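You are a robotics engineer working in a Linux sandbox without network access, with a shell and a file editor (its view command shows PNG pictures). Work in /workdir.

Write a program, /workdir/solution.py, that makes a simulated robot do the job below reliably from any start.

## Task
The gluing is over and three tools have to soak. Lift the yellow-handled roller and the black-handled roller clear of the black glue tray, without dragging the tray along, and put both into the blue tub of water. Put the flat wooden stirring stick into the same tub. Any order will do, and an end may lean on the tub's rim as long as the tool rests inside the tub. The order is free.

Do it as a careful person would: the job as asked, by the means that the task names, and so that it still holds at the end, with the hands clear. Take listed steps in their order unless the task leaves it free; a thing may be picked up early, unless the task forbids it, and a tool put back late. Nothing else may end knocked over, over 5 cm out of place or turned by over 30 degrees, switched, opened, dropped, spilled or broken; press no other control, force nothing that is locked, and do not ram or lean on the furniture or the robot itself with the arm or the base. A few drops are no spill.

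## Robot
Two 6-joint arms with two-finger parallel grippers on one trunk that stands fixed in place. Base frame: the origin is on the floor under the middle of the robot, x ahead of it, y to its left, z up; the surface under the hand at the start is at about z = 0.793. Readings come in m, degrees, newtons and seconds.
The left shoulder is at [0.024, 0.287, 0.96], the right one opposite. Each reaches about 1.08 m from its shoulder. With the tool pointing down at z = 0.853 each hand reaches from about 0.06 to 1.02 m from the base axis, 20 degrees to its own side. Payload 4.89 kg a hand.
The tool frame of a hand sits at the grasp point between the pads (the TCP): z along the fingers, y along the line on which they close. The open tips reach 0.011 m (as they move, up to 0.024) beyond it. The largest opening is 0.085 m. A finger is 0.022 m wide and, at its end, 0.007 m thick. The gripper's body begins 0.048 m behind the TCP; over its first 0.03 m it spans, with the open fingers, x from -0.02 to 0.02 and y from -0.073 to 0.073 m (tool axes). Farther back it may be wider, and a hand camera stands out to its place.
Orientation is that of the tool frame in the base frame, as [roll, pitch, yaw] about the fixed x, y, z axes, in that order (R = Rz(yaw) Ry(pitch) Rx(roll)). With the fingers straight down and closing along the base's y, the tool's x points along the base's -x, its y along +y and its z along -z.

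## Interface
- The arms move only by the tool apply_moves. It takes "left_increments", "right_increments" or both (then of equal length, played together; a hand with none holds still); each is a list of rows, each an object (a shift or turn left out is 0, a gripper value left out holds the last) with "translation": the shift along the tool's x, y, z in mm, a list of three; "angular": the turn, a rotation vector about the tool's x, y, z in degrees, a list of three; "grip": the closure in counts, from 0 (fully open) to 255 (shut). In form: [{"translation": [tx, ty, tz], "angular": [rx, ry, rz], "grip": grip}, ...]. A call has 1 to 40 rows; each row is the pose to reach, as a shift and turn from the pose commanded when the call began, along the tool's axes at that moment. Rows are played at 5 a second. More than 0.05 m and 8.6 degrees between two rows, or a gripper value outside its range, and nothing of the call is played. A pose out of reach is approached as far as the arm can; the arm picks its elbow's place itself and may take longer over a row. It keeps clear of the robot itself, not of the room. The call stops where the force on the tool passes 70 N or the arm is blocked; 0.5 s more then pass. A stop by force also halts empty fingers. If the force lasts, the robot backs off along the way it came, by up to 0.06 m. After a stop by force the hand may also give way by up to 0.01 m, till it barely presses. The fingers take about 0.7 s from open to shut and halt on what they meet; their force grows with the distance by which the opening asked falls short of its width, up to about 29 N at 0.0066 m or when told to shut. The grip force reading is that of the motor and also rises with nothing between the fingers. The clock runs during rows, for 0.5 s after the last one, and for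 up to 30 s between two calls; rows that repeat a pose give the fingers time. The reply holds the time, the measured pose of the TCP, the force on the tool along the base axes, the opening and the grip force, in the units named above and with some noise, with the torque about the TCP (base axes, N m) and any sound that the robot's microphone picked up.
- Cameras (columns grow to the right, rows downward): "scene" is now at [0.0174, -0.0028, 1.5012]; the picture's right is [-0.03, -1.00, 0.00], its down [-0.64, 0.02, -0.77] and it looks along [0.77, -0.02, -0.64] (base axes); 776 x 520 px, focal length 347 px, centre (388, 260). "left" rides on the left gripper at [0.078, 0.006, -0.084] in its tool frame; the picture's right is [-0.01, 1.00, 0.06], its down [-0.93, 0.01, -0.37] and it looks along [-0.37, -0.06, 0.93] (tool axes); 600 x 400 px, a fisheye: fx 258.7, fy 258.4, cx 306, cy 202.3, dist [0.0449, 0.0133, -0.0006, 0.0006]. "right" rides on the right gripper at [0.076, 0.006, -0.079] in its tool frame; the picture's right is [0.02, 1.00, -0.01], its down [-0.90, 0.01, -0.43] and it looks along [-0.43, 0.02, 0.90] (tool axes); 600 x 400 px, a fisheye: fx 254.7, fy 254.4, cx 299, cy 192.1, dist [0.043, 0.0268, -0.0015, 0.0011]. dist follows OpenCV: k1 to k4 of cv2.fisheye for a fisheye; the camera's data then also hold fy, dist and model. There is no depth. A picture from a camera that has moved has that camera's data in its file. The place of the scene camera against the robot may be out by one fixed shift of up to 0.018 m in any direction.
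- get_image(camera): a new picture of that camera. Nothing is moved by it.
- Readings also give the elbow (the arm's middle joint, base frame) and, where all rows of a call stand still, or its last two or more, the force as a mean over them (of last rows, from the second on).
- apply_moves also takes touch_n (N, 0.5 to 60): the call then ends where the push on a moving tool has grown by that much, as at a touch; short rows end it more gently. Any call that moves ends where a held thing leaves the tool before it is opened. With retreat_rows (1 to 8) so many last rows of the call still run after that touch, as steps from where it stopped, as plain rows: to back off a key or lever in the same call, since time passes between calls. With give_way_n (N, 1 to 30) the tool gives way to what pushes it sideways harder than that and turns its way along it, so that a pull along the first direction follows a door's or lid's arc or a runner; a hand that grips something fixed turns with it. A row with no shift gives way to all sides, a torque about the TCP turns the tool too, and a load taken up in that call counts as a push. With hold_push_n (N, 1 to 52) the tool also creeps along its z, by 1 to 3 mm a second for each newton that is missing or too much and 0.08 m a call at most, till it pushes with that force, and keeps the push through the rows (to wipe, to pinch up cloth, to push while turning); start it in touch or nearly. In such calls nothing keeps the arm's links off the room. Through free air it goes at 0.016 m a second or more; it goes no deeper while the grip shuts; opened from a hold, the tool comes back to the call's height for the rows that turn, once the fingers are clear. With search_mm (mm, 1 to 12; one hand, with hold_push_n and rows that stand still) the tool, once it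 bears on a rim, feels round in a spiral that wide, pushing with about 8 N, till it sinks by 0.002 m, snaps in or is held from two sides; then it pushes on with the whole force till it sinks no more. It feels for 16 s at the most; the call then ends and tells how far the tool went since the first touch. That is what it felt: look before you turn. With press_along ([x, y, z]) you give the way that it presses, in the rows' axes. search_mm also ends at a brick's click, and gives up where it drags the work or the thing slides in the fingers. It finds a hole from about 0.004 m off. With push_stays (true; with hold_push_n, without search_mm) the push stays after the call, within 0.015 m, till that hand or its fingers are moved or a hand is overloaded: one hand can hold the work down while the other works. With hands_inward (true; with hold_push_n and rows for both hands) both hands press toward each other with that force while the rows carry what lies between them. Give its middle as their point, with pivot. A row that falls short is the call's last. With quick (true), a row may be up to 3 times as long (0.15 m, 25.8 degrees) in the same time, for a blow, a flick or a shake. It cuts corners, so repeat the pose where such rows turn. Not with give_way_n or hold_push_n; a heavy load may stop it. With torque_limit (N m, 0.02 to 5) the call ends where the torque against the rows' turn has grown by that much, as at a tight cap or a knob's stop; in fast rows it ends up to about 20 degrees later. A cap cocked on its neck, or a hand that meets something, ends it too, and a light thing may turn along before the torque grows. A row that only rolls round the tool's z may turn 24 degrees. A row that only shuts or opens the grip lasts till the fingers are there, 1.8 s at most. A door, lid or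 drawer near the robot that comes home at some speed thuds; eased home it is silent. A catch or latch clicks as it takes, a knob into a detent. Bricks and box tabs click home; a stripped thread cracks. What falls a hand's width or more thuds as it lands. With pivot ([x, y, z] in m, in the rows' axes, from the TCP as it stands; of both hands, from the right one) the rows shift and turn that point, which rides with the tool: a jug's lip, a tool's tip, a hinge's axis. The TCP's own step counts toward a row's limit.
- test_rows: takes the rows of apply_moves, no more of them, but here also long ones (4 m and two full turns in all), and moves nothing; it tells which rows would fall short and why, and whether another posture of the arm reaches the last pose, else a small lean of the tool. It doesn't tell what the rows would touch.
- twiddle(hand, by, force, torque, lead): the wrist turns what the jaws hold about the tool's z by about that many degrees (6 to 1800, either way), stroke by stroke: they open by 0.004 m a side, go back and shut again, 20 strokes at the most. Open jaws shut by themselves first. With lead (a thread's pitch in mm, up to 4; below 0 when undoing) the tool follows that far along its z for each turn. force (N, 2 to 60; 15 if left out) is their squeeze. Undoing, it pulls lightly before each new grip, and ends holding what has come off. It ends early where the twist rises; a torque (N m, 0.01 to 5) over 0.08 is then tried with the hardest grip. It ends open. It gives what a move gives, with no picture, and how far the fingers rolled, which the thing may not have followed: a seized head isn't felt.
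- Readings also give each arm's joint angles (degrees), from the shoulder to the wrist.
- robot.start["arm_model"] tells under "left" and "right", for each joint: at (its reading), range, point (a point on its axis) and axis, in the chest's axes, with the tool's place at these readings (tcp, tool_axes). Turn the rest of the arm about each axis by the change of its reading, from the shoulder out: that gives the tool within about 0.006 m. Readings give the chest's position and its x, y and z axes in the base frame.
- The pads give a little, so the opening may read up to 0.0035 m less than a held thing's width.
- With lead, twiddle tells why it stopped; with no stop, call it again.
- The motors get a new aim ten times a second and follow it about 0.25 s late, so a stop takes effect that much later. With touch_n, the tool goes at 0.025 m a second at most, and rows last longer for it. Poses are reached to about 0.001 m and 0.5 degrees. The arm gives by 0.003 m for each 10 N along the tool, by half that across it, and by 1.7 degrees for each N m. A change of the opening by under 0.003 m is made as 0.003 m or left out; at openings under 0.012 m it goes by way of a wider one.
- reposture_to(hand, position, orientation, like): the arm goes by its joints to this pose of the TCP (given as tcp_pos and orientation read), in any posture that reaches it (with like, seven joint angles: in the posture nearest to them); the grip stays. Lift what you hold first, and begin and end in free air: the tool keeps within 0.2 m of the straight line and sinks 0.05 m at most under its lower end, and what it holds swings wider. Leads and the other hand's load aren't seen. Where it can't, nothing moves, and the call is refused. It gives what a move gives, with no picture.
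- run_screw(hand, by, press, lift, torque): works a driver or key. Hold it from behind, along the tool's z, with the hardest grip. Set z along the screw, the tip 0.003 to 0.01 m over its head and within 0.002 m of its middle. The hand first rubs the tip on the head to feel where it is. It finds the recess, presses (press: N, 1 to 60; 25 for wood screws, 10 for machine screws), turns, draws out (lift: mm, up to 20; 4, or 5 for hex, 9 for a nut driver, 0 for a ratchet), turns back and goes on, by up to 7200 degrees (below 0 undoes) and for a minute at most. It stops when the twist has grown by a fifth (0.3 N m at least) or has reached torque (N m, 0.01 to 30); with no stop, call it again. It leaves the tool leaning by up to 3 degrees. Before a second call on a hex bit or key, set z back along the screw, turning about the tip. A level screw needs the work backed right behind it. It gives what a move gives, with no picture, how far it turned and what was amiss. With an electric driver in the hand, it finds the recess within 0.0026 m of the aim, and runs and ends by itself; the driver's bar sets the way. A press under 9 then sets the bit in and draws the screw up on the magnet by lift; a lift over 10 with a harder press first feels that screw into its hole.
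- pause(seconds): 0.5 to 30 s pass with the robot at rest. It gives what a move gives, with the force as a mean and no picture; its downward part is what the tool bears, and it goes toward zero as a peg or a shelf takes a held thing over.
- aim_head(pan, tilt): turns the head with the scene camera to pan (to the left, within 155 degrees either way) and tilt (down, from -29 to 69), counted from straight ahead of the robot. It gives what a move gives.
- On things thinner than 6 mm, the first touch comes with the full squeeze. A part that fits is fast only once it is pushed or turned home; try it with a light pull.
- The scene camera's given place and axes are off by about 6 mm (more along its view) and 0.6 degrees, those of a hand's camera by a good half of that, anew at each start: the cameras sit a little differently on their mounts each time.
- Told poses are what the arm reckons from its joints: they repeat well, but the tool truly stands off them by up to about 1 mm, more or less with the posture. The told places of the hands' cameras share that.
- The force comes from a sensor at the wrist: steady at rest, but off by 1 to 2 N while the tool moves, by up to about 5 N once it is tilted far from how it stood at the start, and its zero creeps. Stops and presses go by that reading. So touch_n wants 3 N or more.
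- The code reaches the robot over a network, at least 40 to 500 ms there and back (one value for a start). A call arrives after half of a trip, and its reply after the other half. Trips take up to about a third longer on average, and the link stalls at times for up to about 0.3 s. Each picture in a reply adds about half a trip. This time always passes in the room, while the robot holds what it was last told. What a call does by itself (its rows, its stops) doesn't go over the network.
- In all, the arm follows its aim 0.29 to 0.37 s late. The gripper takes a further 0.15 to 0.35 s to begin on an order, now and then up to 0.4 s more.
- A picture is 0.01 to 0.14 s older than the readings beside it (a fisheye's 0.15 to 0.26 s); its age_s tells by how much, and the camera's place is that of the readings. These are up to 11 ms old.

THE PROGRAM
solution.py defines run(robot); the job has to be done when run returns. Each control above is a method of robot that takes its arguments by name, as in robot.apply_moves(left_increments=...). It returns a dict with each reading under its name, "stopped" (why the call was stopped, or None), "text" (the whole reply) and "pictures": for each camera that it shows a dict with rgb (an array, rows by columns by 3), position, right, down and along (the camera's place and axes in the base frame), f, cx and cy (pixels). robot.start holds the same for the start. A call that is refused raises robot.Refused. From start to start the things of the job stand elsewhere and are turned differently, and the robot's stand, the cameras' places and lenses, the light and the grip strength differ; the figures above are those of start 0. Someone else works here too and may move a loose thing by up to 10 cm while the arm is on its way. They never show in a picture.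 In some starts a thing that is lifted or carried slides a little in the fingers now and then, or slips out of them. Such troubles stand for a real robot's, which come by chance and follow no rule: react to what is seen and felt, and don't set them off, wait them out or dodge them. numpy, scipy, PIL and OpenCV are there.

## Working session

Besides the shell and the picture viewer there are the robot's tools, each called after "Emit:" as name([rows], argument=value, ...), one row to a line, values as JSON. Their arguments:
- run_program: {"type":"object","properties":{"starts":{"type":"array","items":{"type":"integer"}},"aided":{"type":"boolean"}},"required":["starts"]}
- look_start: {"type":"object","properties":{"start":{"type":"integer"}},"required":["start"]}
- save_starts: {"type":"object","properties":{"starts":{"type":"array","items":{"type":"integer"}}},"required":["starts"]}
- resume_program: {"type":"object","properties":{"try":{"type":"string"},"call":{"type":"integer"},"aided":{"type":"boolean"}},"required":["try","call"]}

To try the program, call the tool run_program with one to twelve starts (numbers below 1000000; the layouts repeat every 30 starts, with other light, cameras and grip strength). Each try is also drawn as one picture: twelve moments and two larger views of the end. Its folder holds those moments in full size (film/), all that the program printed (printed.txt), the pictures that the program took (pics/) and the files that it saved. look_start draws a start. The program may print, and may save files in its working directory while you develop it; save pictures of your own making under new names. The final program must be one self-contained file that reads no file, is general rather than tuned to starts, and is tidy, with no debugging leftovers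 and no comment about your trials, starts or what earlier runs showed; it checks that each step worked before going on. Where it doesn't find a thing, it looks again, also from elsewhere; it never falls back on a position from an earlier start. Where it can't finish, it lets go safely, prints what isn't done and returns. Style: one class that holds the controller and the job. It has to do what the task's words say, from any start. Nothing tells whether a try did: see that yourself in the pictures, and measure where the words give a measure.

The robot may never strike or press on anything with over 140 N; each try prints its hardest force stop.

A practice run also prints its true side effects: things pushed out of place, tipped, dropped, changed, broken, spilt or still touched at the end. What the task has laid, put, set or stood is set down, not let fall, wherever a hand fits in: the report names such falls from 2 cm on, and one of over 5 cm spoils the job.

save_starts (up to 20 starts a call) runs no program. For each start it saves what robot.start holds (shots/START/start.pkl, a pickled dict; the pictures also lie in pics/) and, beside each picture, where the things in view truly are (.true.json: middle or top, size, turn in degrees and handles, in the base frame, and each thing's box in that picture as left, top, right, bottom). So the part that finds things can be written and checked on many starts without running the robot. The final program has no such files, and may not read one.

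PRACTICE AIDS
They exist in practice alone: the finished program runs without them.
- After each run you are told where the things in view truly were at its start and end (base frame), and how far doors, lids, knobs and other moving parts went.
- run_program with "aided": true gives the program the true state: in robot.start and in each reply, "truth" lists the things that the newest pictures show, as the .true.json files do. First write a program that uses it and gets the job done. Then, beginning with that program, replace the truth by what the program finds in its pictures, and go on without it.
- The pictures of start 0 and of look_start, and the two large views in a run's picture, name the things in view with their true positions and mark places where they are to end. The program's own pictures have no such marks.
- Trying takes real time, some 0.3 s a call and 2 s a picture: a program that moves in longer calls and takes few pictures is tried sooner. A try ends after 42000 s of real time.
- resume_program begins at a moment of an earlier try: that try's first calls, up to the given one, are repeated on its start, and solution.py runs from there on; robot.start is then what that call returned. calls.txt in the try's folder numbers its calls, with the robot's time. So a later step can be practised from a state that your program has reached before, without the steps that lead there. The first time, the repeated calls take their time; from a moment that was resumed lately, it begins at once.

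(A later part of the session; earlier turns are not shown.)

View /workdir/dev/m1.png

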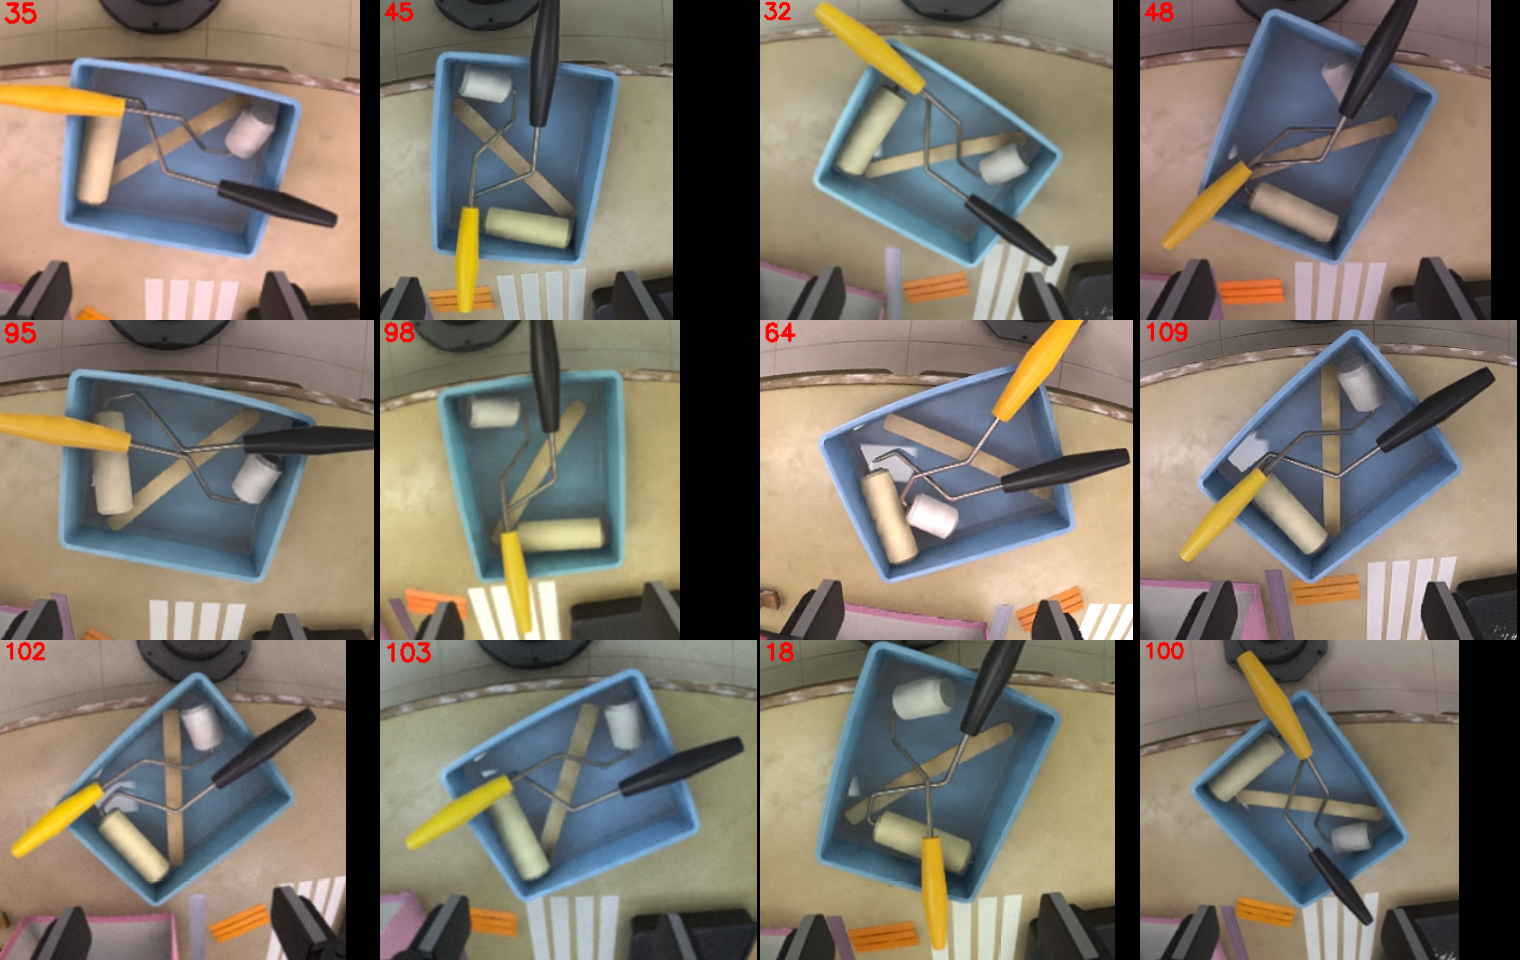

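```bash
cd /workdir/dev && wc -l head.py job.py && cat job.py
```

```text
  571 head.py
  648 job.py
 1219 total


# ---------------------------------------------------------------- planning
# Bodies are chains of balls; a ball is x, y, z and radius.

def tool_balls(name):
    if name == "stick":
        return along_path([(-0.089, 0, 0, 0.009), (0.089, 0, 0, 0.009)], 0.015)
    handle, wire, _ = roller_parts(name)
    core = [(NAP_REACH, side * (NAP_HALF[name] - NAP_RADIUS), 0, NAP_RADIUS) for side in (1, -1)]
    corners = [(NAP_REACH + x, y, 0, 0.005) for x, y, _ in rectangle((NAP_RADIUS - 0.005, NAP_HALF[name] - 0.004))[1:]]
    return np.vstack([along_path(part, 0.012) for part in (handle, wire, core)] + corners)


def hand_balls(opening):
    fingers = [[(0, side * (opening / 2 + 0.002), -0.012, 0.012), (0, side * (opening / 2 + 0.016), 0.026, 0.018),
                (0, side * (opening / 10 + 0.043), 0.066, 0.021)] for side in (1, -1)]
    wrist = [(0, 0, 0.09, 0.040), (0, 0, 0.15, 0.052), (0, 0, 0.30, 0.050)]
    camera = [(-0.078, 0, 0.105, 0.034), (-0.05, 0, 0.13, 0.034)]
    return np.vstack([along_path(part, 0.022) for part in (*fingers, wrist, camera)])


def balls_at(pose, balls):
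    return np.column_stack([placed(pose, balls[:, :3]), balls[:, 3]])


def block_distance(points, half):
    """Signed distance from a block or a rectangle about the origin."""
    excess = abs(points) - half
    return np.linalg.norm(np.maximum(excess, 0), axis=-1) + np.minimum(excess.max(-1), 0)


def lack(values, wanted):
    return np.maximum(wanted - values, 0)


def leaning_poses(spacing, turn, least_span):
    """Poses in the tub's frame of a roller with its nap afloat and its handle on the rim, and the span between."""
    steps = [np.linspace(-half, half, int(2 * half / spacing) + 1) for half in TUB_HALF - NAP_RADIUS]
    grid = np.array(list(product(*steps, range(-180, 180, turn))))
    way = ahead(grid[:, 2])[:, :2]
    span = ((TUB_HALF + np.sign(way) * grid[:, :2]) / (abs(way) + 1e-9)).min(1)
    nap_height = WATER_LEVEL + 0.004
    pitch = np.degrees(np.arctan2(HANDLE_RADIUS - nap_height, span))
    naps = np.column_stack([grid[:, :2], nap_height + 0 * span, grid[:, 2], pitch, 0 * span])
    return compose(naps[span > least_span], pose_at((-NAP_REACH, 0, 0))), span[span > least_span]


def resting_poses(name, roll, soaking):
    """Poses in the tub's frame at which a tool may be let go, and what each of them costs."""
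    if name == "stick":
        return np.array([pose_at((0, 0, WATER_LEVEL + 0.002), heading) for heading in (35, -35, 145, -145)]), 0.0
    poses, span = leaning_poses(0.004, 5, 0.145)
    poses[:, 5] = roll
    balls = tool_balls(name)
    head = balls[balls[:, 0] > NAP_REACH - 0.04]
    walls = -block_distance(placed_at_each(poses, head[:, :3])[..., :2], TUB_HALF) - head[:, 3]
    cost = lack(span, 0.18)
    neighbour = soaking.get("black", soaking.get("yellow"))
    if neighbour is None:       # lengthwise and to one side, so that the other roller fits in head to tail
        sideways = (poses[:, :3] * axes_of(poses)[:, :, 1]).sum(1)
        cost += 0.004 * abs(wrap(poses[:, 3], 180)) - 0.7 * sideways
    else:
        cost += 0.0006 * lack(abs(wrap(poses[:, 3] - neighbour[3])), 135)
    fits = walls.min(1) > 0.003
    return poses[fits], cost[fits]


def rests_inside(name, pose):
    """Whether a tool at this pose in the tub's frame has its weight in the tub and reaches down into it."""
    low, middle = placed(pose, [(0, 0, 0)] * 2 if name == "stick" else [(NAP_REACH, 0, 0), (HANDLE_HALF, 0, 0)])
    return low[2] < -0.015 and max(block_distance(point[:2], TUB_HALF) for point in (low, middle)) < 0


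def grasp_pose(thing, offset, near_heading):
    """The hand astride a thing, offset along it and heading whichever way is nearer."""
    heading = near_heading + wrap(thing[3] - near_heading, 180)
    pitch = np.clip(thing[4] * np.cos(np.radians(heading - thing[3])), -25, 25)
    return raised(pose_at(placed(thing, (offset, 0, 0)), heading, pitch), 0.004)


def steps_between(start, end, step, turn):
    change = end - start
    count = max(1, np.linalg.norm(change[:3]) / step, abs(change[3:]).sum() / turn)
    return list(np.linspace(start, end, int(np.ceil(count)) + 1)[1:])


def nearer_hand(point):
    return "left" if point[1] > 0.03 else "right"


# ---------------------------------------------------------------- the job

class Setback(Exception):
    """A step did not work."""


class SoakingJob:
    """Drives the robot, and keeps track of where things are."""

    def __init__(self, robot):
        self.robot = robot
        self.readings = robot.start
        self.camera_shift = {camera: np.zeros(3) for camera in ("scene", *SIDE)}
        self.bench_tint = {}
        self.bench = ROUGH_BENCH_HEIGHT
        self.clutter = None         # points of the bench's plane that are not bare bench
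        self.box = None
        self.last_seen = {}         # poses of the tub and the tools
        self.soaking = {}           # poses of the tools in the tub, in its frame
        self.held = None            # name, pose in the hand, and the hand's pose where it was taken
        self.missed_grips = dict.fromkeys(TOOLS, 0)

    # ---- moving

    def pose(self, hand):
        """The hand's pose, its heading counting whole turns of the wrist."""
        axes = Rotation.from_euler("xyz", self.readings[f"{hand}_orientation"], degrees=True).as_matrix()
        pose = pose_from(self.readings[f"{hand}_tcp_pos"], axes @ HAND_TO_TOOL)
        joints = self.readings[f"{hand}_joint angles"]
        wrist = SIDE[hand] * (joints[-1] - joints[0])
        pose[3] = wrist + wrap(pose[3] - wrist)
        return pose

    def opening(self, hand):
        return self.readings[f"{hand}_grip_width"]

    def joints(self, hand):
        """Where the arm's joints are, from the shoulder to the wrist."""
        model = self.robot.start["arm_model"][hand]
        points = np.array(model["point"], float)
        turns = np.subtract(self.readings[f"{hand}_joint angles"], model["at"])[:, None] * model["axis"]
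        for index in reversed(range(len(points))):
            turn = Rotation.from_rotvec(turns[index], degrees=True)
            points[index:] = turn.apply(points[index:] - points[index]) + points[index]
        return points @ self.readings["chest axes"] + self.readings["chest position"]

    def rows(self, hand, poses):
        start = self.pose(hand)
        tool = axes_of(start) @ HAND_TO_TOOL
        return {f"{hand}_increments": [
            {"translation": (1000 * (pose[:3] - start[:3]) @ tool).tolist(),
             "angular": Rotation.from_matrix(tool.T @ axes_of(pose) @ HAND_TO_TOOL).as_rotvec(degrees=True).tolist()}
            for pose in poses]}

    def reaches(self, hand, *waypoints):
        """Whether the arm can follow the waypoints and has some turn of the wrist to spare at their end."""
        spare = pose_at((0, 0, 0), 5)
        path = [self.pose(hand), *waypoints, waypoints[-1] + spare, waypoints[-1] - spare]
        poses = [pose for a, b in zip(path, path[1:]) for pose in steps_between(a, b, 0.3, 60)]
        return f"{hand} hand would fall short" not in self.robot.test_rows(**self.rows(hand, poses))

    def move(self, hand, *waypoints, step=None, touch=None):
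        """Go through the waypoints in straight lines, halting at each.  Tells whether a touch ended the move."""
        top_step, turn = (0.025, 6) if self.held else (0.045, 8)
        path = [self.pose(hand), *waypoints]
        poses = [pose for a, b in zip(path, path[1:]) if not np.allclose(a, b)
                 for pose in (*steps_between(a, b, step or top_step, turn), b)]
        return self.play(hand, [*poses, path[-1]], touch)

    def play(self, hand, poses, touch=None):
        """Send one row for each pose, and check that the hand and its load got there."""
        for part in np.array_split(poses, (len(poses) + 39) // 40):
            self.readings = self.robot.apply_moves(**self.rows(hand, part), **({"touch_n": touch} if touch else {}))
            stopped = self.readings["stopped"]
            if self.held:
                self.check_grip(hand)
            if stopped and "as much as was asked" in stopped:
                return True
            if stopped:
                raise Setback(stopped)
            if np.linalg.norm((self.pose(hand) - part[-1])[:3]) > 0.015:
                raise Setback(f"the {hand} hand did not get where it was sent")
        return False

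    def grip(self, hand, opening):
        counts = int(round(255 * (1 - opening / FULL_OPENING)))
        self.readings = self.robot.apply_moves(**{f"{hand}_increments": [{"grip": counts}] * 2})

    def check_grip(self, hand):
        name = self.held.name
        self.last_seen[name] = compose(self.pose(hand), self.held.pose)
        if self.opening(hand) < 0.0015:
            self.held = None
            raise Setback(f"{LABELS[name]} is not in the fingers")
        if not 0.012 < self.opening(hand) < 0.027:
            raise Setback(f"{LABELS[name]} sits wrongly in the fingers")

    def overhead(self, hand, pose):
        """The upright hand in the free air over a pose, drawn in where the arm is too short for that."""
        arm = pose[:2] - self.joints(hand)[0, :2]
        spot = pose[:2] - unit(arm) * max(0, np.linalg.norm(arm) - TRAVEL_REACH)
        return pose_at((*spot, self.bench + TRAVEL_HEIGHT), pose[3])

    def go_over_top(self, hand, goal):
        start = self.pose(hand)
        if abs((goal - start) / [0.01, 0.01, 0.02, 3, 3, 3]).max() > 1:
            self.move(hand, self.overhead(hand, start), self.overhead(hand, goal), goal)

    def park(self, hand):
        self.go_over_top(hand, pose_at((0.48, SIDE[hand] * 0.62, self.bench + TRAVEL_HEIGHT)))

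    def travel(self, hand, goal):
        """Bring an empty hand to a goal by way of the free air, with the other arm out of its way."""
        self.park("left" if hand == "right" else "right")
        self.go_over_top(hand, goal)

    # ---- keeping clear

    def gaps(self, poses, opening):
        """For each pose: how near the hand and its load come to the tub, the rollers in it or the gift box."""
        balls = hand_balls(opening)
        if self.held:
            balls = np.vstack([balls, balls_at(self.held.pose, tool_balls(self.held.name))])
        points = placed_at_each(poses, balls[:, :3])
        in_tub = local(self.last_seen["tub"], points)
        beside = abs(block_distance(in_tub[..., :2], TUB_HALF + TUB_LIP / 2)) - TUB_LIP / 2
        gaps = np.hypot(np.maximum(beside, 0), np.maximum(in_tub[..., 2], 0))
        for name in NAP_HALF.keys() & self.soaking.keys():
            roller = balls_at(self.soaking[name], tool_balls(name))
            distance, nearest = cKDTree(roller[:, :3]).query(in_tub)
            gaps = np.minimum(gaps, distance - roller[nearest, 3])
        if self.box is not None:
            gaps = np.minimum(gaps, block_distance(local(self.box, points), BOX_HALF) - 0.012)
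        return (gaps - balls[:, 3]).min(-1)

    def room(self, points):
        """How far the bare bench extends round each point."""
        return self.clutter.query(points[..., :2])[0]

    def carrying_path(self, hand, end, *onward):
        """A clear way for the loaded hand to the end pose and on from it, or None if there is none in reach."""
        start = self.pose(hand)
        short_turn = wrap(end[3] - start[3])
        for turn in (short_turn, short_turn - np.copysign(360, short_turn)):
            heading = start[3] + turn
            last = [pose_at(pose[:3], heading + wrap(pose[3] - heading), *pose[4:]) for pose in (end, *onward)]
            first = pose_at((*start[:2], end[2]), start[3], *end[4:])
            paths = np.array([
                [first, *(pose_at((x, y + aside, end[2]), start[3] + share * turn, *end[4:]) for share in shares),
                 last[0]]
                for x, y in (start[:2], (start[:2] + end[:2]) / 2, end[:2], self.last_seen["tub"][:2])
                for aside in (0, 0.08, -0.08, 0.18, -0.18) for shares in ((0.5, 0.5), (0, 1))])
            gaps = self.gaps(np.linspace(paths[:, :-1], paths[:, 1:], 20, axis=2), self.opening(hand))
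            length = np.linalg.norm(np.diff(paths[..., :3], axis=1), axis=2).sum(1)
            best = np.argmin(length.round(3) + 20 * lack(gaps, 0.02).max((1, 2)) + 60 * lack(gaps, 0.02).mean((1, 2)))
            if gaps[best].min() > min(0.003, gaps[best, 0, 0] - 0.003) and self.reaches(hand, *paths[best, :-1], *last):
                return [*paths[best, :-1], *last]
        return None

    # ---- looking

    def picture(self, camera):
        return self.robot.get_image(camera=camera)["pictures"][camera]

    def look(self, camera):
        """A new view, with the robot's own hands masked."""
        own_hand = (self.pose(camera), self.opening(camera)) if camera in SIDE else ()
        view = make_view(self.picture(camera), self.bench_tint.get(camera), *own_hand, shift=self.camera_shift[camera])
        self.bench_tint[camera] = view.bench_tint
        return view if own_hand else without(view, np.vstack([self.arm_balls(hand) for hand in SIDE]))

    def arm_balls(self, hand):
        pose = self.pose(hand)
        corners = [(*point, 0.07) for point in (*self.joints(hand)[3:6], placed(pose, (0, 0, 0.25)))]
        return np.vstack([along_path(corners, 0.04), balls_at(pose, hand_balls(self.opening(hand)))])

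    def calibrate(self, hand):
        """Find where the hand's camera really sits from how it sees the fingers against the bench."""
        views = []
        for y in (0.24, 0.34):
            self.move(hand, pose_at((0.46, SIDE[hand] * y, self.bench + TRAVEL_HEIGHT), pitch=22))
            view = make_view(self.picture(hand), self.bench_tint.get(hand))
            self.bench_tint[hand] = view.bench_tint
            views.append(seen_from(view, self.pose(hand)))
        fingers = fit(views, "fingers", np.zeros(6), (0.005, 0.005, 0.005, 0, 0, 0))
        if convincing(fingers, edge=0.45, colour=0.3):
            self.camera_shift[hand] = -fingers.pose[:3]
        self.park(hand)

    def survey(self):
        """Calibrate the cameras, and find the tub, the obstacles and roughly where the tools are."""
        self.readings = self.robot.aim_head(pan=0, tilt=46)
        for hand in SIDE:
            self.calibrate(hand)
        overview = self.look("scene")
        middle, half = (0.65, 0.0), (0.30, 0.62)
        self.last_seen["tub"] = search(overview, "tub", middle, half, self.bench).pose
        self.inspect_tub()
        tub = self.last_seen["tub"]
        self.bench = tub[2] - TUB_HEIGHT
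        from_head = search(self.look("scene"), "tub", tub[:2], (0.04, 0.04), self.bench)
        if convincing(from_head, colour=0.6):
            self.camera_shift["scene"] = (tub - from_head.pose)[:3]
            overview.eye += self.camera_shift["scene"]

        stands = np.array([pose_at((x, y, self.bench + BOX_HALF[2]), heading) for x, y, heading in
                           product(np.arange(0.6, 1.15, 0.015), np.arange(-0.7, 0.5, 0.015), range(-30, 31, 6))])
< truncated lines 303-371 >
...sses, _ = scan(water, "stick", tub[:2], (0.06, 0.06), tub[2] + WATER_LEVEL, 4)
        stick = best_fit([water], "stick", guesses, (0.004, 0.004, 0.004, 2, 4, 0))
        if convincing(stick, edge=0.6, colour=0.53):
            found["stick"] = stick.pose
        poses = {name: compose(invert(tub), pose) for name, pose in found.items()}
        return {name: pose for name, pose in poses.items() if rests_inside(name, pose)}

    def refit(self, views, name, spread, rises=(0,)):
        """Make sure that a tool still lies where it was last seen, and refine its pose."""
        sighting = best_fit(views, name, [raised(self.last_seen[name], rise) for rise in rises], spread)
        if not convincing(sighting, edge=0.6 if name == "stick" else 0.52):
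            raise Setback(f"{LABELS[name]} is not where it was seen")
        self.last_seen[name] = sighting.pose

    def watch_load(self, hand, view):
        """See how the load sits in the fingers by now."""
        name = self.held.name
        guesses = [compose(pose_at((0, 0, 0), pitch=sag), self.held.pose) for sag in (0, 7, 14)]
        spread = (0.003, 0.0007, 0.003, 0.7, 2.5, 0) if name == "stick" else (0.003, 0.0007, 0.0012, 0.7, 2.5, 2)
        load = best_fit([seen_from(view, self.pose(hand))], name, guesses, spread)
        if not convincing(load, edge=0.35, colour=0.5, seen=0.1):
            raise Setback(f"{LABELS[name]} is not to be seen in the fingers")
        self.held.pose = load.pose

    def watch_tub(self, hand, view):
        """See whether the tub has been moved, as far as the arm and its load leave it in sight."""
        load = balls_at(compose(self.pose(hand), self.held.pose), tool_balls(self.held.name))
        views = [without(view, load), without(self.look("scene"), load)]
        known = self.last_seen["tub"]
        guesses = [known, *scan(views[1], "tub", known[:2], (0.14, 0.14), known[2], 2)[0]]
        sightings = [fit(views, "tub", guess, (0.004, 0.004, 0, 2, 0, 0)) for guess in guesses]
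        unmoved, tub = sightings[0], best_sighting(sightings)
        if convincing(tub, edge=0.72, colour=0.65):
            if np.linalg.norm((tub.pose - known)[:2]) > 0.007 or abs(wrap(tub.pose[3] - known[3], 180)) > 3:
                self.note_tub(tub.pose)
        elif unmoved.seen > 0.3 and not convincing(unmoved, edge=0.5, colour=0.55):
            raise Setback("the tub is not where it was seen")

    # ---- picking up

    def choose_grasp(self, hand, name, opening):
        """Where along a tool and at which heading to take it.  After a missed grip another place is preferred."""
        thing = self.last_seen[name]
        reach, places = (0.08, (0, 0, 0.05, -0.05)) if name == "stick" else (0.04, (-0.025, -0.025, 0.03, -0.04))
        place = places[self.missed_grips[name] % len(places)]
        options = np.array(list(product(np.arange(-reach, reach + 0.001, 0.005),
                                        wrap(thing[3], 180) + np.array([0, 180, -180]))))
        grasps = np.array([grasp_pose(thing, *option) for option in options])
        grasps[:, 2] = np.maximum(grasps[:, 2], self.bench + tip_reach(opening))
        gaps = np.minimum(self.gaps(np.linspace(grasps, raised(grasps, 0.1), 4), opening).min(0),
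                          self.gaps(raised(grasps, 0.13), FULL_OPENING))
        cost = abs(options[:, 0] - place) + 0.0003 * abs(options[:, 1]) + 15 * lack(gaps, 0.005)
        if name == "stick":
            cost += 1.5 * lack(self.room(grasps), 0.07)
        for heading in dict.fromkeys(options[np.argsort(cost), 1]):
            best = np.argmin(np.where(options[:, 1] == heading, cost, np.inf))
            if self.reaches(hand, self.overhead(hand, grasps[best]), raised(grasps[best], 0.14), grasps[best]):
                return options[best]
        raise Setback(f"{LABELS[name]} is out of reach")

    def approach(self, hand, name):
        """Bring the fingers just over a tool, measuring it on the way.  Returns the pose for the grip."""
        opening = 0.030 if name == "stick" else 0.042
        choice = self.choose_grasp(hand, name, opening)
        above = raised(grasp_pose(self.last_seen[name], *choice), 0.14)
        sides = np.array([above + pose_at(side * 0.07 * ahead(above[3] + 90) + (0, 0, 0.04)) for side in (1, -1)])
        self.travel(hand, sides[np.argmax(self.gaps(sides, FULL_OPENING))])
        views = [self.look(hand)]
        self.move(hand, above)
        views.append(self.look(hand))
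        self.refit(views, name, (0.006, 0.006, 0.008, 2, 4, 0 if name == "stick" else 4),
                   rises=np.linspace(-0.04, 0.04, 5))
        if self.lies_flat(name):
            self.last_seen[name] = at_height(self.last_seen[name], self.bench + STICK_HALF[2]) * [1, 1, 1, 1, 0, 0]
        self.grip(hand, opening)
        self.move(hand, raised(grasp_pose(self.last_seen[name], *choice), 0.045))
        self.refit([self.look(hand)], name, (0.003, 0.003, 0, 1.5, 0, 0))
        return grasp_pose(self.last_seen[name], *choice)

    def lies_flat(self, name):
        return name == "stick" and self.last_seen[name][2] < self.bench + 0.011

    def take(self, hand, name):
        """Feel down beside a tool and shut the fingers on it."""
        grasp = self.approach(hand, name)
        flat, thing = self.lies_flat(name), self.last_seen[name]
        reach = tip_reach(self.opening(hand))
        grasp[2] = max(grasp[2], self.bench + reach + (-0.008 if flat else 0.003))
        self.move(hand, at_height(grasp, thing[2] + reach + (0.013 if flat else 0.016)))
        tare = self.readings[f"{hand}_contact_force"][2]
        touched = self.move(hand, grasp, step=0.002, touch=4)
        tips = self.pose(hand)[2] - reach
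        if tips > thing[2] + (0.010 if flat else -0.005):
            self.missed_grips[name] += 1
            raise Setback(f"the fingers did not get down beside {LABELS[name]}")
        if flat:
            thing = at_height(thing, tips + STICK_HALF[2])
        elif touched:       # the tips must not rub on the tray as they shut
            self.move(hand, raised(self.pose(hand), 0.003))
        self.grip(hand, 0)
        here = self.pose(hand)
        self.held = SimpleNamespace(name=name, pose=compose(invert(here), thing), taken_at=here, tare=tare)
        try:
            self.check_grip(hand)
        except Setback:
            self.missed_grips[name] += 1
            raise
        if flat:
            self.bench = tips

    def take_roller(self, hand, name):
        """Grip the handle and ease the roller up, weighing it to be sure that the tray stays behind."""
        self.take(hand, name)
        self.move(hand, raised(self.held.taken_at, 0.025), step=0.004)
        if self.held.tare - self.readings[f"{hand}_contact_force"][2] > 2.2:
            self.missed_grips[name] += 1
            raise Setback(f"something comes up with {LABELS[name]}")

    def take_stick(self, hand):
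        """Pinch the stick, bring it to where there is room, and get a firm hold on its middle."""
        for _ in range(3):
            self.take(hand, "stick")
            if not self.lies_flat("stick"):
                return
            self.shift_to_free_bench(hand)
            if abs(self.held.pose[0]) < 0.012:
                self.seat_stick(hand)
                return
            self.put_back(hand)
        raise Setback("the middle of the stirring stick is out of the fingers' reach")

    def shift_to_free_bench(self, hand):
        """Skim the stick over the bench to the nearest place with room for tilting the hand."""
        here = self.pose(hand)
        steps = np.linspace(-0.18, 0.18, 13)
        changes = np.array([pose_at((x, y, 0), turn) for x, y, turn in product(steps, steps, range(-90, 91, 15))
                            if turn == 0 or abs(here[3] + turn) < 115])
        ways = np.linspace(here, here + changes, 8)
        tilted = np.array([ways[-1] + pose_at((0, 0, 0), pitch=sign * (ROCKING_ANGLE + 3)) for sign in (1, -1)])
        room = self.room(placed_at_each(ways, placed(self.held.pose, tool_balls("stick")[::3, :3]))).min(-1)
        cost = (np.linalg.norm(changes[:, :2], axis=1) + 0.0006 * abs(changes[:, 3])
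                + 20 * lack(self.gaps(tilted, self.opening(hand)).min(0), 0.025)
                + 60 * lack(self.gaps(ways, self.opening(hand)), 0.008).mean(0)
                + 10 * lack(room[-1], 0.035) + 10 * lack(room, 0.02).mean(0))
        change = changes[np.argmin(cost)]
        if change.any():
            self.move(hand, raised(here, SKIMMING_HEIGHT), raised(here + change, SKIMMING_HEIGHT), step=0.015)
            self.held.taken_at = here + change

    def seat_stick(self, hand):
        """Rock the hand so that the bench levers the stick, end after end, up from the tips onto the pads."""
        reach = tip_reach(self.opening(hand))
        tips = placed(self.pose(hand), (0, 0, -reach))
        heading = self.pose(hand)[3]
        swings = [0, *[ROCKING_ANGLE, -ROCKING_ANGLE] * 7, 9]
        pitches = along_path(np.array(swings)[:, None], 5.6)[:, 0]
        poses = []
        for pitch in pitches:
            height = self.bench + SKIMMING_HEIGHT + 0.011 * abs(np.sin(np.radians(pitch)))
            pivot = pose_at((*tips[:2], height), heading, pitch)
            poses.append(pose_at(placed(pivot, (0, 0, reach)), heading, pitch))
        self.play(hand, poses)
        self.move(hand, pose_at((*tips[:2], self.bench + reach + 0.012), heading))
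        self.held.pose[2] = -reach / 2

    # ---- laying down

    def carrying_height(self):
        tops = [(balls_at(self.soaking[name], tool_balls(name))[:, 2:].sum(1)).max() for name in self.soaking]
        return self.last_seen["tub"][2] + max([0, *tops]) + (0.032 if self.held.name == "stick" else 0.062)

    def plan_delivery(self, hand):
        """Waypoints to a hover over the best place in the tub, followed by the pose for letting go."""
        name, tub = self.held.name, self.last_seen["tub"]
        rests, cost = resting_poses(name, self.held.pose[5], self.soaking)
        rests = np.column_stack([placed(tub, rests[:, :3]), rests[:, 3:] + tub[3:]])
        levels = rests * [1, 1, 0, 1, 0, 1] + pose_at((0, 0, self.carrying_height()))
        levels[:, :3] -= ahead(rests[:, 3]) * NAP_REACH * (1 - np.cos(np.radians(rests[:, 4:5])))
        hovers, goals = (compose(poses, invert(self.held.pose)) for poses in (levels, rests))
        goals[:, 3] = hovers[:, 3] + wrap(goals[:, 3] - hovers[:, 3])
        gaps = self.gaps(np.linspace(hovers, raised(goals, 0.014), 7), self.opening(hand)).min(0)
        change = hovers - self.pose(hand)
        cost += 10 * lack(gaps, 0.008) + 0.05 * np.linalg.norm(change[:, :2], axis=1) + 1e-4 * abs(wrap(change[:, 3]))
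        order = [index for index in np.argsort(cost) if gaps[index] > -0.012]
        for heading in dict.fromkeys(rests[order, 3]):
            best = next(index for index in order if rests[index, 3] == heading)
            path = self.carrying_path(hand, hovers[best], goals[best])
            if path:
                return path
        raise Setback(f"there is no clear way into the tub for {LABELS[name]}")

    def deliver(self, hand):
        """Carry the load over the tub, look again, lower it in by feel and let go."""
        for _ in range(6):
            view = self.look(hand)
            self.watch_load(hand, view)
            self.watch_tub(hand, view)
            *way, hover, goal = self.plan_delivery(hand)
            change = hover - self.pose(hand)
            if np.linalg.norm(change[:2]) > 0.03 or abs(change[3]) > 12:
                self.move(hand, *way, hover)
                continue
            self.move(hand, hover)
            if not self.move(hand, raised(goal, 0.014), touch=6):
                depth = 0 if self.held.name == "stick" else 0.008
                self.move(hand, raised(goal, -depth), step=0.002, touch=3)
            if self.pose(hand)[2] < goal[2] + 0.024:
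                self.release(hand)
                return
            self.move(hand, hover)
        raise Setback(f"{LABELS[self.held.name]} does not go down into the tub")

    def put_back(self, hand):
        """Set the load down where it was taken."""
        spot, here = self.held.taken_at, self.pose(hand)
        if here[2] > spot[2] + 0.03:
            above = at_height(spot, max(self.carrying_height(), spot[2] + 0.03))
            self.move(hand, *(self.carrying_path(hand, above, raised(spot, 0.03)) or [here]))
        self.move(hand, at_height(self.pose(hand), spot[2]), step=0.003, touch=4)
        self.release(hand)

    def release(self, hand):
        """Open just enough, draw the fingers straight up into the free air and open them wide."""
        if self.held:
            self.grip(hand, 0.034 if self.held.name == "stick" else 0.048)
            self.held = None
        here = self.pose(hand)
        if here[2] < self.bench + 0.2:
            self.move(hand, raised(here, 0.04), step=0.01)
        self.move(hand, self.overhead(hand, here))
        self.grip(hand, FULL_OPENING)

    def recover(self, hand):
        """Leave the hand empty and clear after a setback."""
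        for _ in range(2):
            try:
                self.put_back(hand) if self.held else self.release(hand)
                return
            except Setback as setback:
                print(f"While letting go: {setback}.")
        self.release(hand)

    # ---- the whole

    def soak(self, name):
        """Try a few times to get one tool into the tub."""
        for _ in range(ATTEMPTS):
            if name in self.soaking:
                return
            if not self.find(name):
                print(f"Could not find {LABELS[name]}.")
                return
            hand, delivered = nearer_hand(self.last_seen[name]), None
            try:
                self.take_stick(hand) if name == "stick" else self.take_roller(hand, name)
                self.deliver(hand)
                delivered = name
            except Setback as setback:
                print(f"Setback: {setback}.")
                self.recover(hand)
            self.inspect_tub(delivered)

    def run(self):
        try:
            self.survey()
            for name in TOOLS * 2:
                self.soak(name)
        except (Setback, self.robot.Refused) as reason:
            print(f"Giving up: {reason}.")
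        for hand in sorted(SIDE, key=self.opening):
            try:
                if self.held:
                    self.recover(hand)
                self.park(hand)
            except (Setback, self.robot.Refused) as reason:
                print(f"The {hand} hand could not withdraw: {reason}.")
        missing = [LABELS[name] for name in TOOLS if name not in self.soaking]
        print(f"Not done, not seen in the tub: {', '.join(missing)}." if missing else "All three tools are in the tub.")


def run(robot):
    SoakingJob(robot).run()
```

```bash
cd /workdir/dev && sed -n 298,375p job.py
```

```text
                           product(np.arange(0.6, 1.15, 0.015), np.arange(-0.7, 0.5, 0.015), range(-30, 31, 6))])
        box = best_fit([overview], "box", best_of([overview], "box", stands, 3), (0.01, 0.01, 0, 3, 0, 0))
        self.box = box.pose if convincing(box, edge=0.55, colour=0.1) else None
        plane = level_grid(middle, (0.5, 0.9), self.bench, 0.006)
        bare = cv2.medianBlur(sample(overview.colours[COLOURS.index("wood")], project(overview, plane)), 3) > 0.5
        self.clutter = cKDTree(plane[~bare][:, :2])
        for name in TOOLS:
            self.last_seen[name] = search(overview, name, middle, half, self.bench).pose

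    def find(self, name):
        """Look for a thing from above where it was last seen and, while in doubt, from all over the bench."""
        hint = np.clip(self.last_seen[name][:2] + (0.04, 0), (0.45, -0.6), (0.85, 0.6))
        spots = sorted(product((0.55, 0.8), (-0.48, -0.16, 0.16, 0.48)), key=lambda spot: np.linalg.norm(spot - hint))
        likely = []
        for spot, heading in [(hint, 0), *((spot, 0) for spot in spots), (hint, 70), (hint, -70)]:
            hand = nearer_hand(spot)
            self.travel(hand, self.overhead(hand, pose_at((*spot, 0), heading)))
            sighting = search(self.look(hand), name, spot, (0.24, 0.26), self.bench)
            if convincing(sighting, edge=0.58, colour=0.6, seen=0.4 if name == "tub" else 0.6):
                likely.append(sighting)
                if convincing(sighting):
                    break
        if likely:
            self.last_seen[name] = best_sighting(likely).pose
        return bool(likely)

    def inspect_tub(self, newcomer=None):
        """Look into the tub, from more sides if a tool seems to be missing, and note what rests in it."""
        expected = {*self.soaking, newcomer} - {None}
        found = None
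        for heading in (0, 75, -75):
            spot = self.last_seen["tub"][:3] + 0.01 * ahead(heading)
            hand = nearer_hand(spot)
            lookout = at_height(pose_at(spot, heading), self.bench + 0.25)
            if self.gaps(lookout, FULL_OPENING) < 0.015:
                lookout = self.overhead(hand, lookout)
            self.travel(hand, lookout)
            view = self.look(hand)
            tub = search(view, "tub", self.last_seen["tub"][:2], (0.13, 0.13), self.bench)
            if convincing(tub, edge=0.65, colour=0.6, seen=0.4):
                self.note_tub(tub.pose)
                found = {**self.contents(view), **(found or {})}
                if expected <= found.keys():
                    break
            elif not self.find("tub"):
                break
        if found is None:
            raise Setback("the tub is not to be seen")
        self.soaking = found

    def note_tub(self, pose):
        """Both ends of the tub look alike, so its frame keeps the heading that is nearer to the old one."""
        heading = self.last_seen["tub"][3]
        self.last_seen["tub"] = pose_at(pose[:3], heading + wrap(pose[3] - heading, 180))

    def contents(self, view):
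        """The tools that this view shows resting in the tub."""
        tub = self.last_seen["tub"]
        leaning, _ = leaning_poses(0.0075, 4, 0.1)
        leaning = np.column_stack([placed(tub, leaning[:, :3]), leaning[:, 3:] + tub[3:]])
        found = {}
        for name in NAP_HALF:
            guesses = [guess for roll in (0, 60, 120, 180)
                       for guess in best_of([view], name, leaning + pose_at((0, 0, 0), roll=roll), 2)]
            roller = best_fit([view], name, guesses, (0.005, 0.005, 0.004, 3, 3, 14))
            if convincing(roller, colour=0.8, seen=0.6):
                found[name] = roller.pose
        rollers = [ball for name, pose in found.items() for ball in balls_at(pose, tool_balls(name))]
        water = within_rim(without(view, rollers), tub)
        guesses, _ = scan(water, "stick", tub[:2], (0.06, 0.06), tub[2] + WATER_LEVEL, 4)
        stick = best_fit([water], "stick", guesses, (0.004, 0.004, 0.004, 2, 4, 0))
        if convincing(stick, edge=0.6, colour=0.53):
            found["stick"] = stick.pose
        poses = {name: compose(invert(tub), pose) for name, pose in found.items()}
        return {name: pose for name, pose in poses.items() if rests_inside(name, pose)}

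    def refit(self, views, name, spread, rises=(0,)):
        """Make sure that a tool still lies where it was last seen, and refine its pose."""
```

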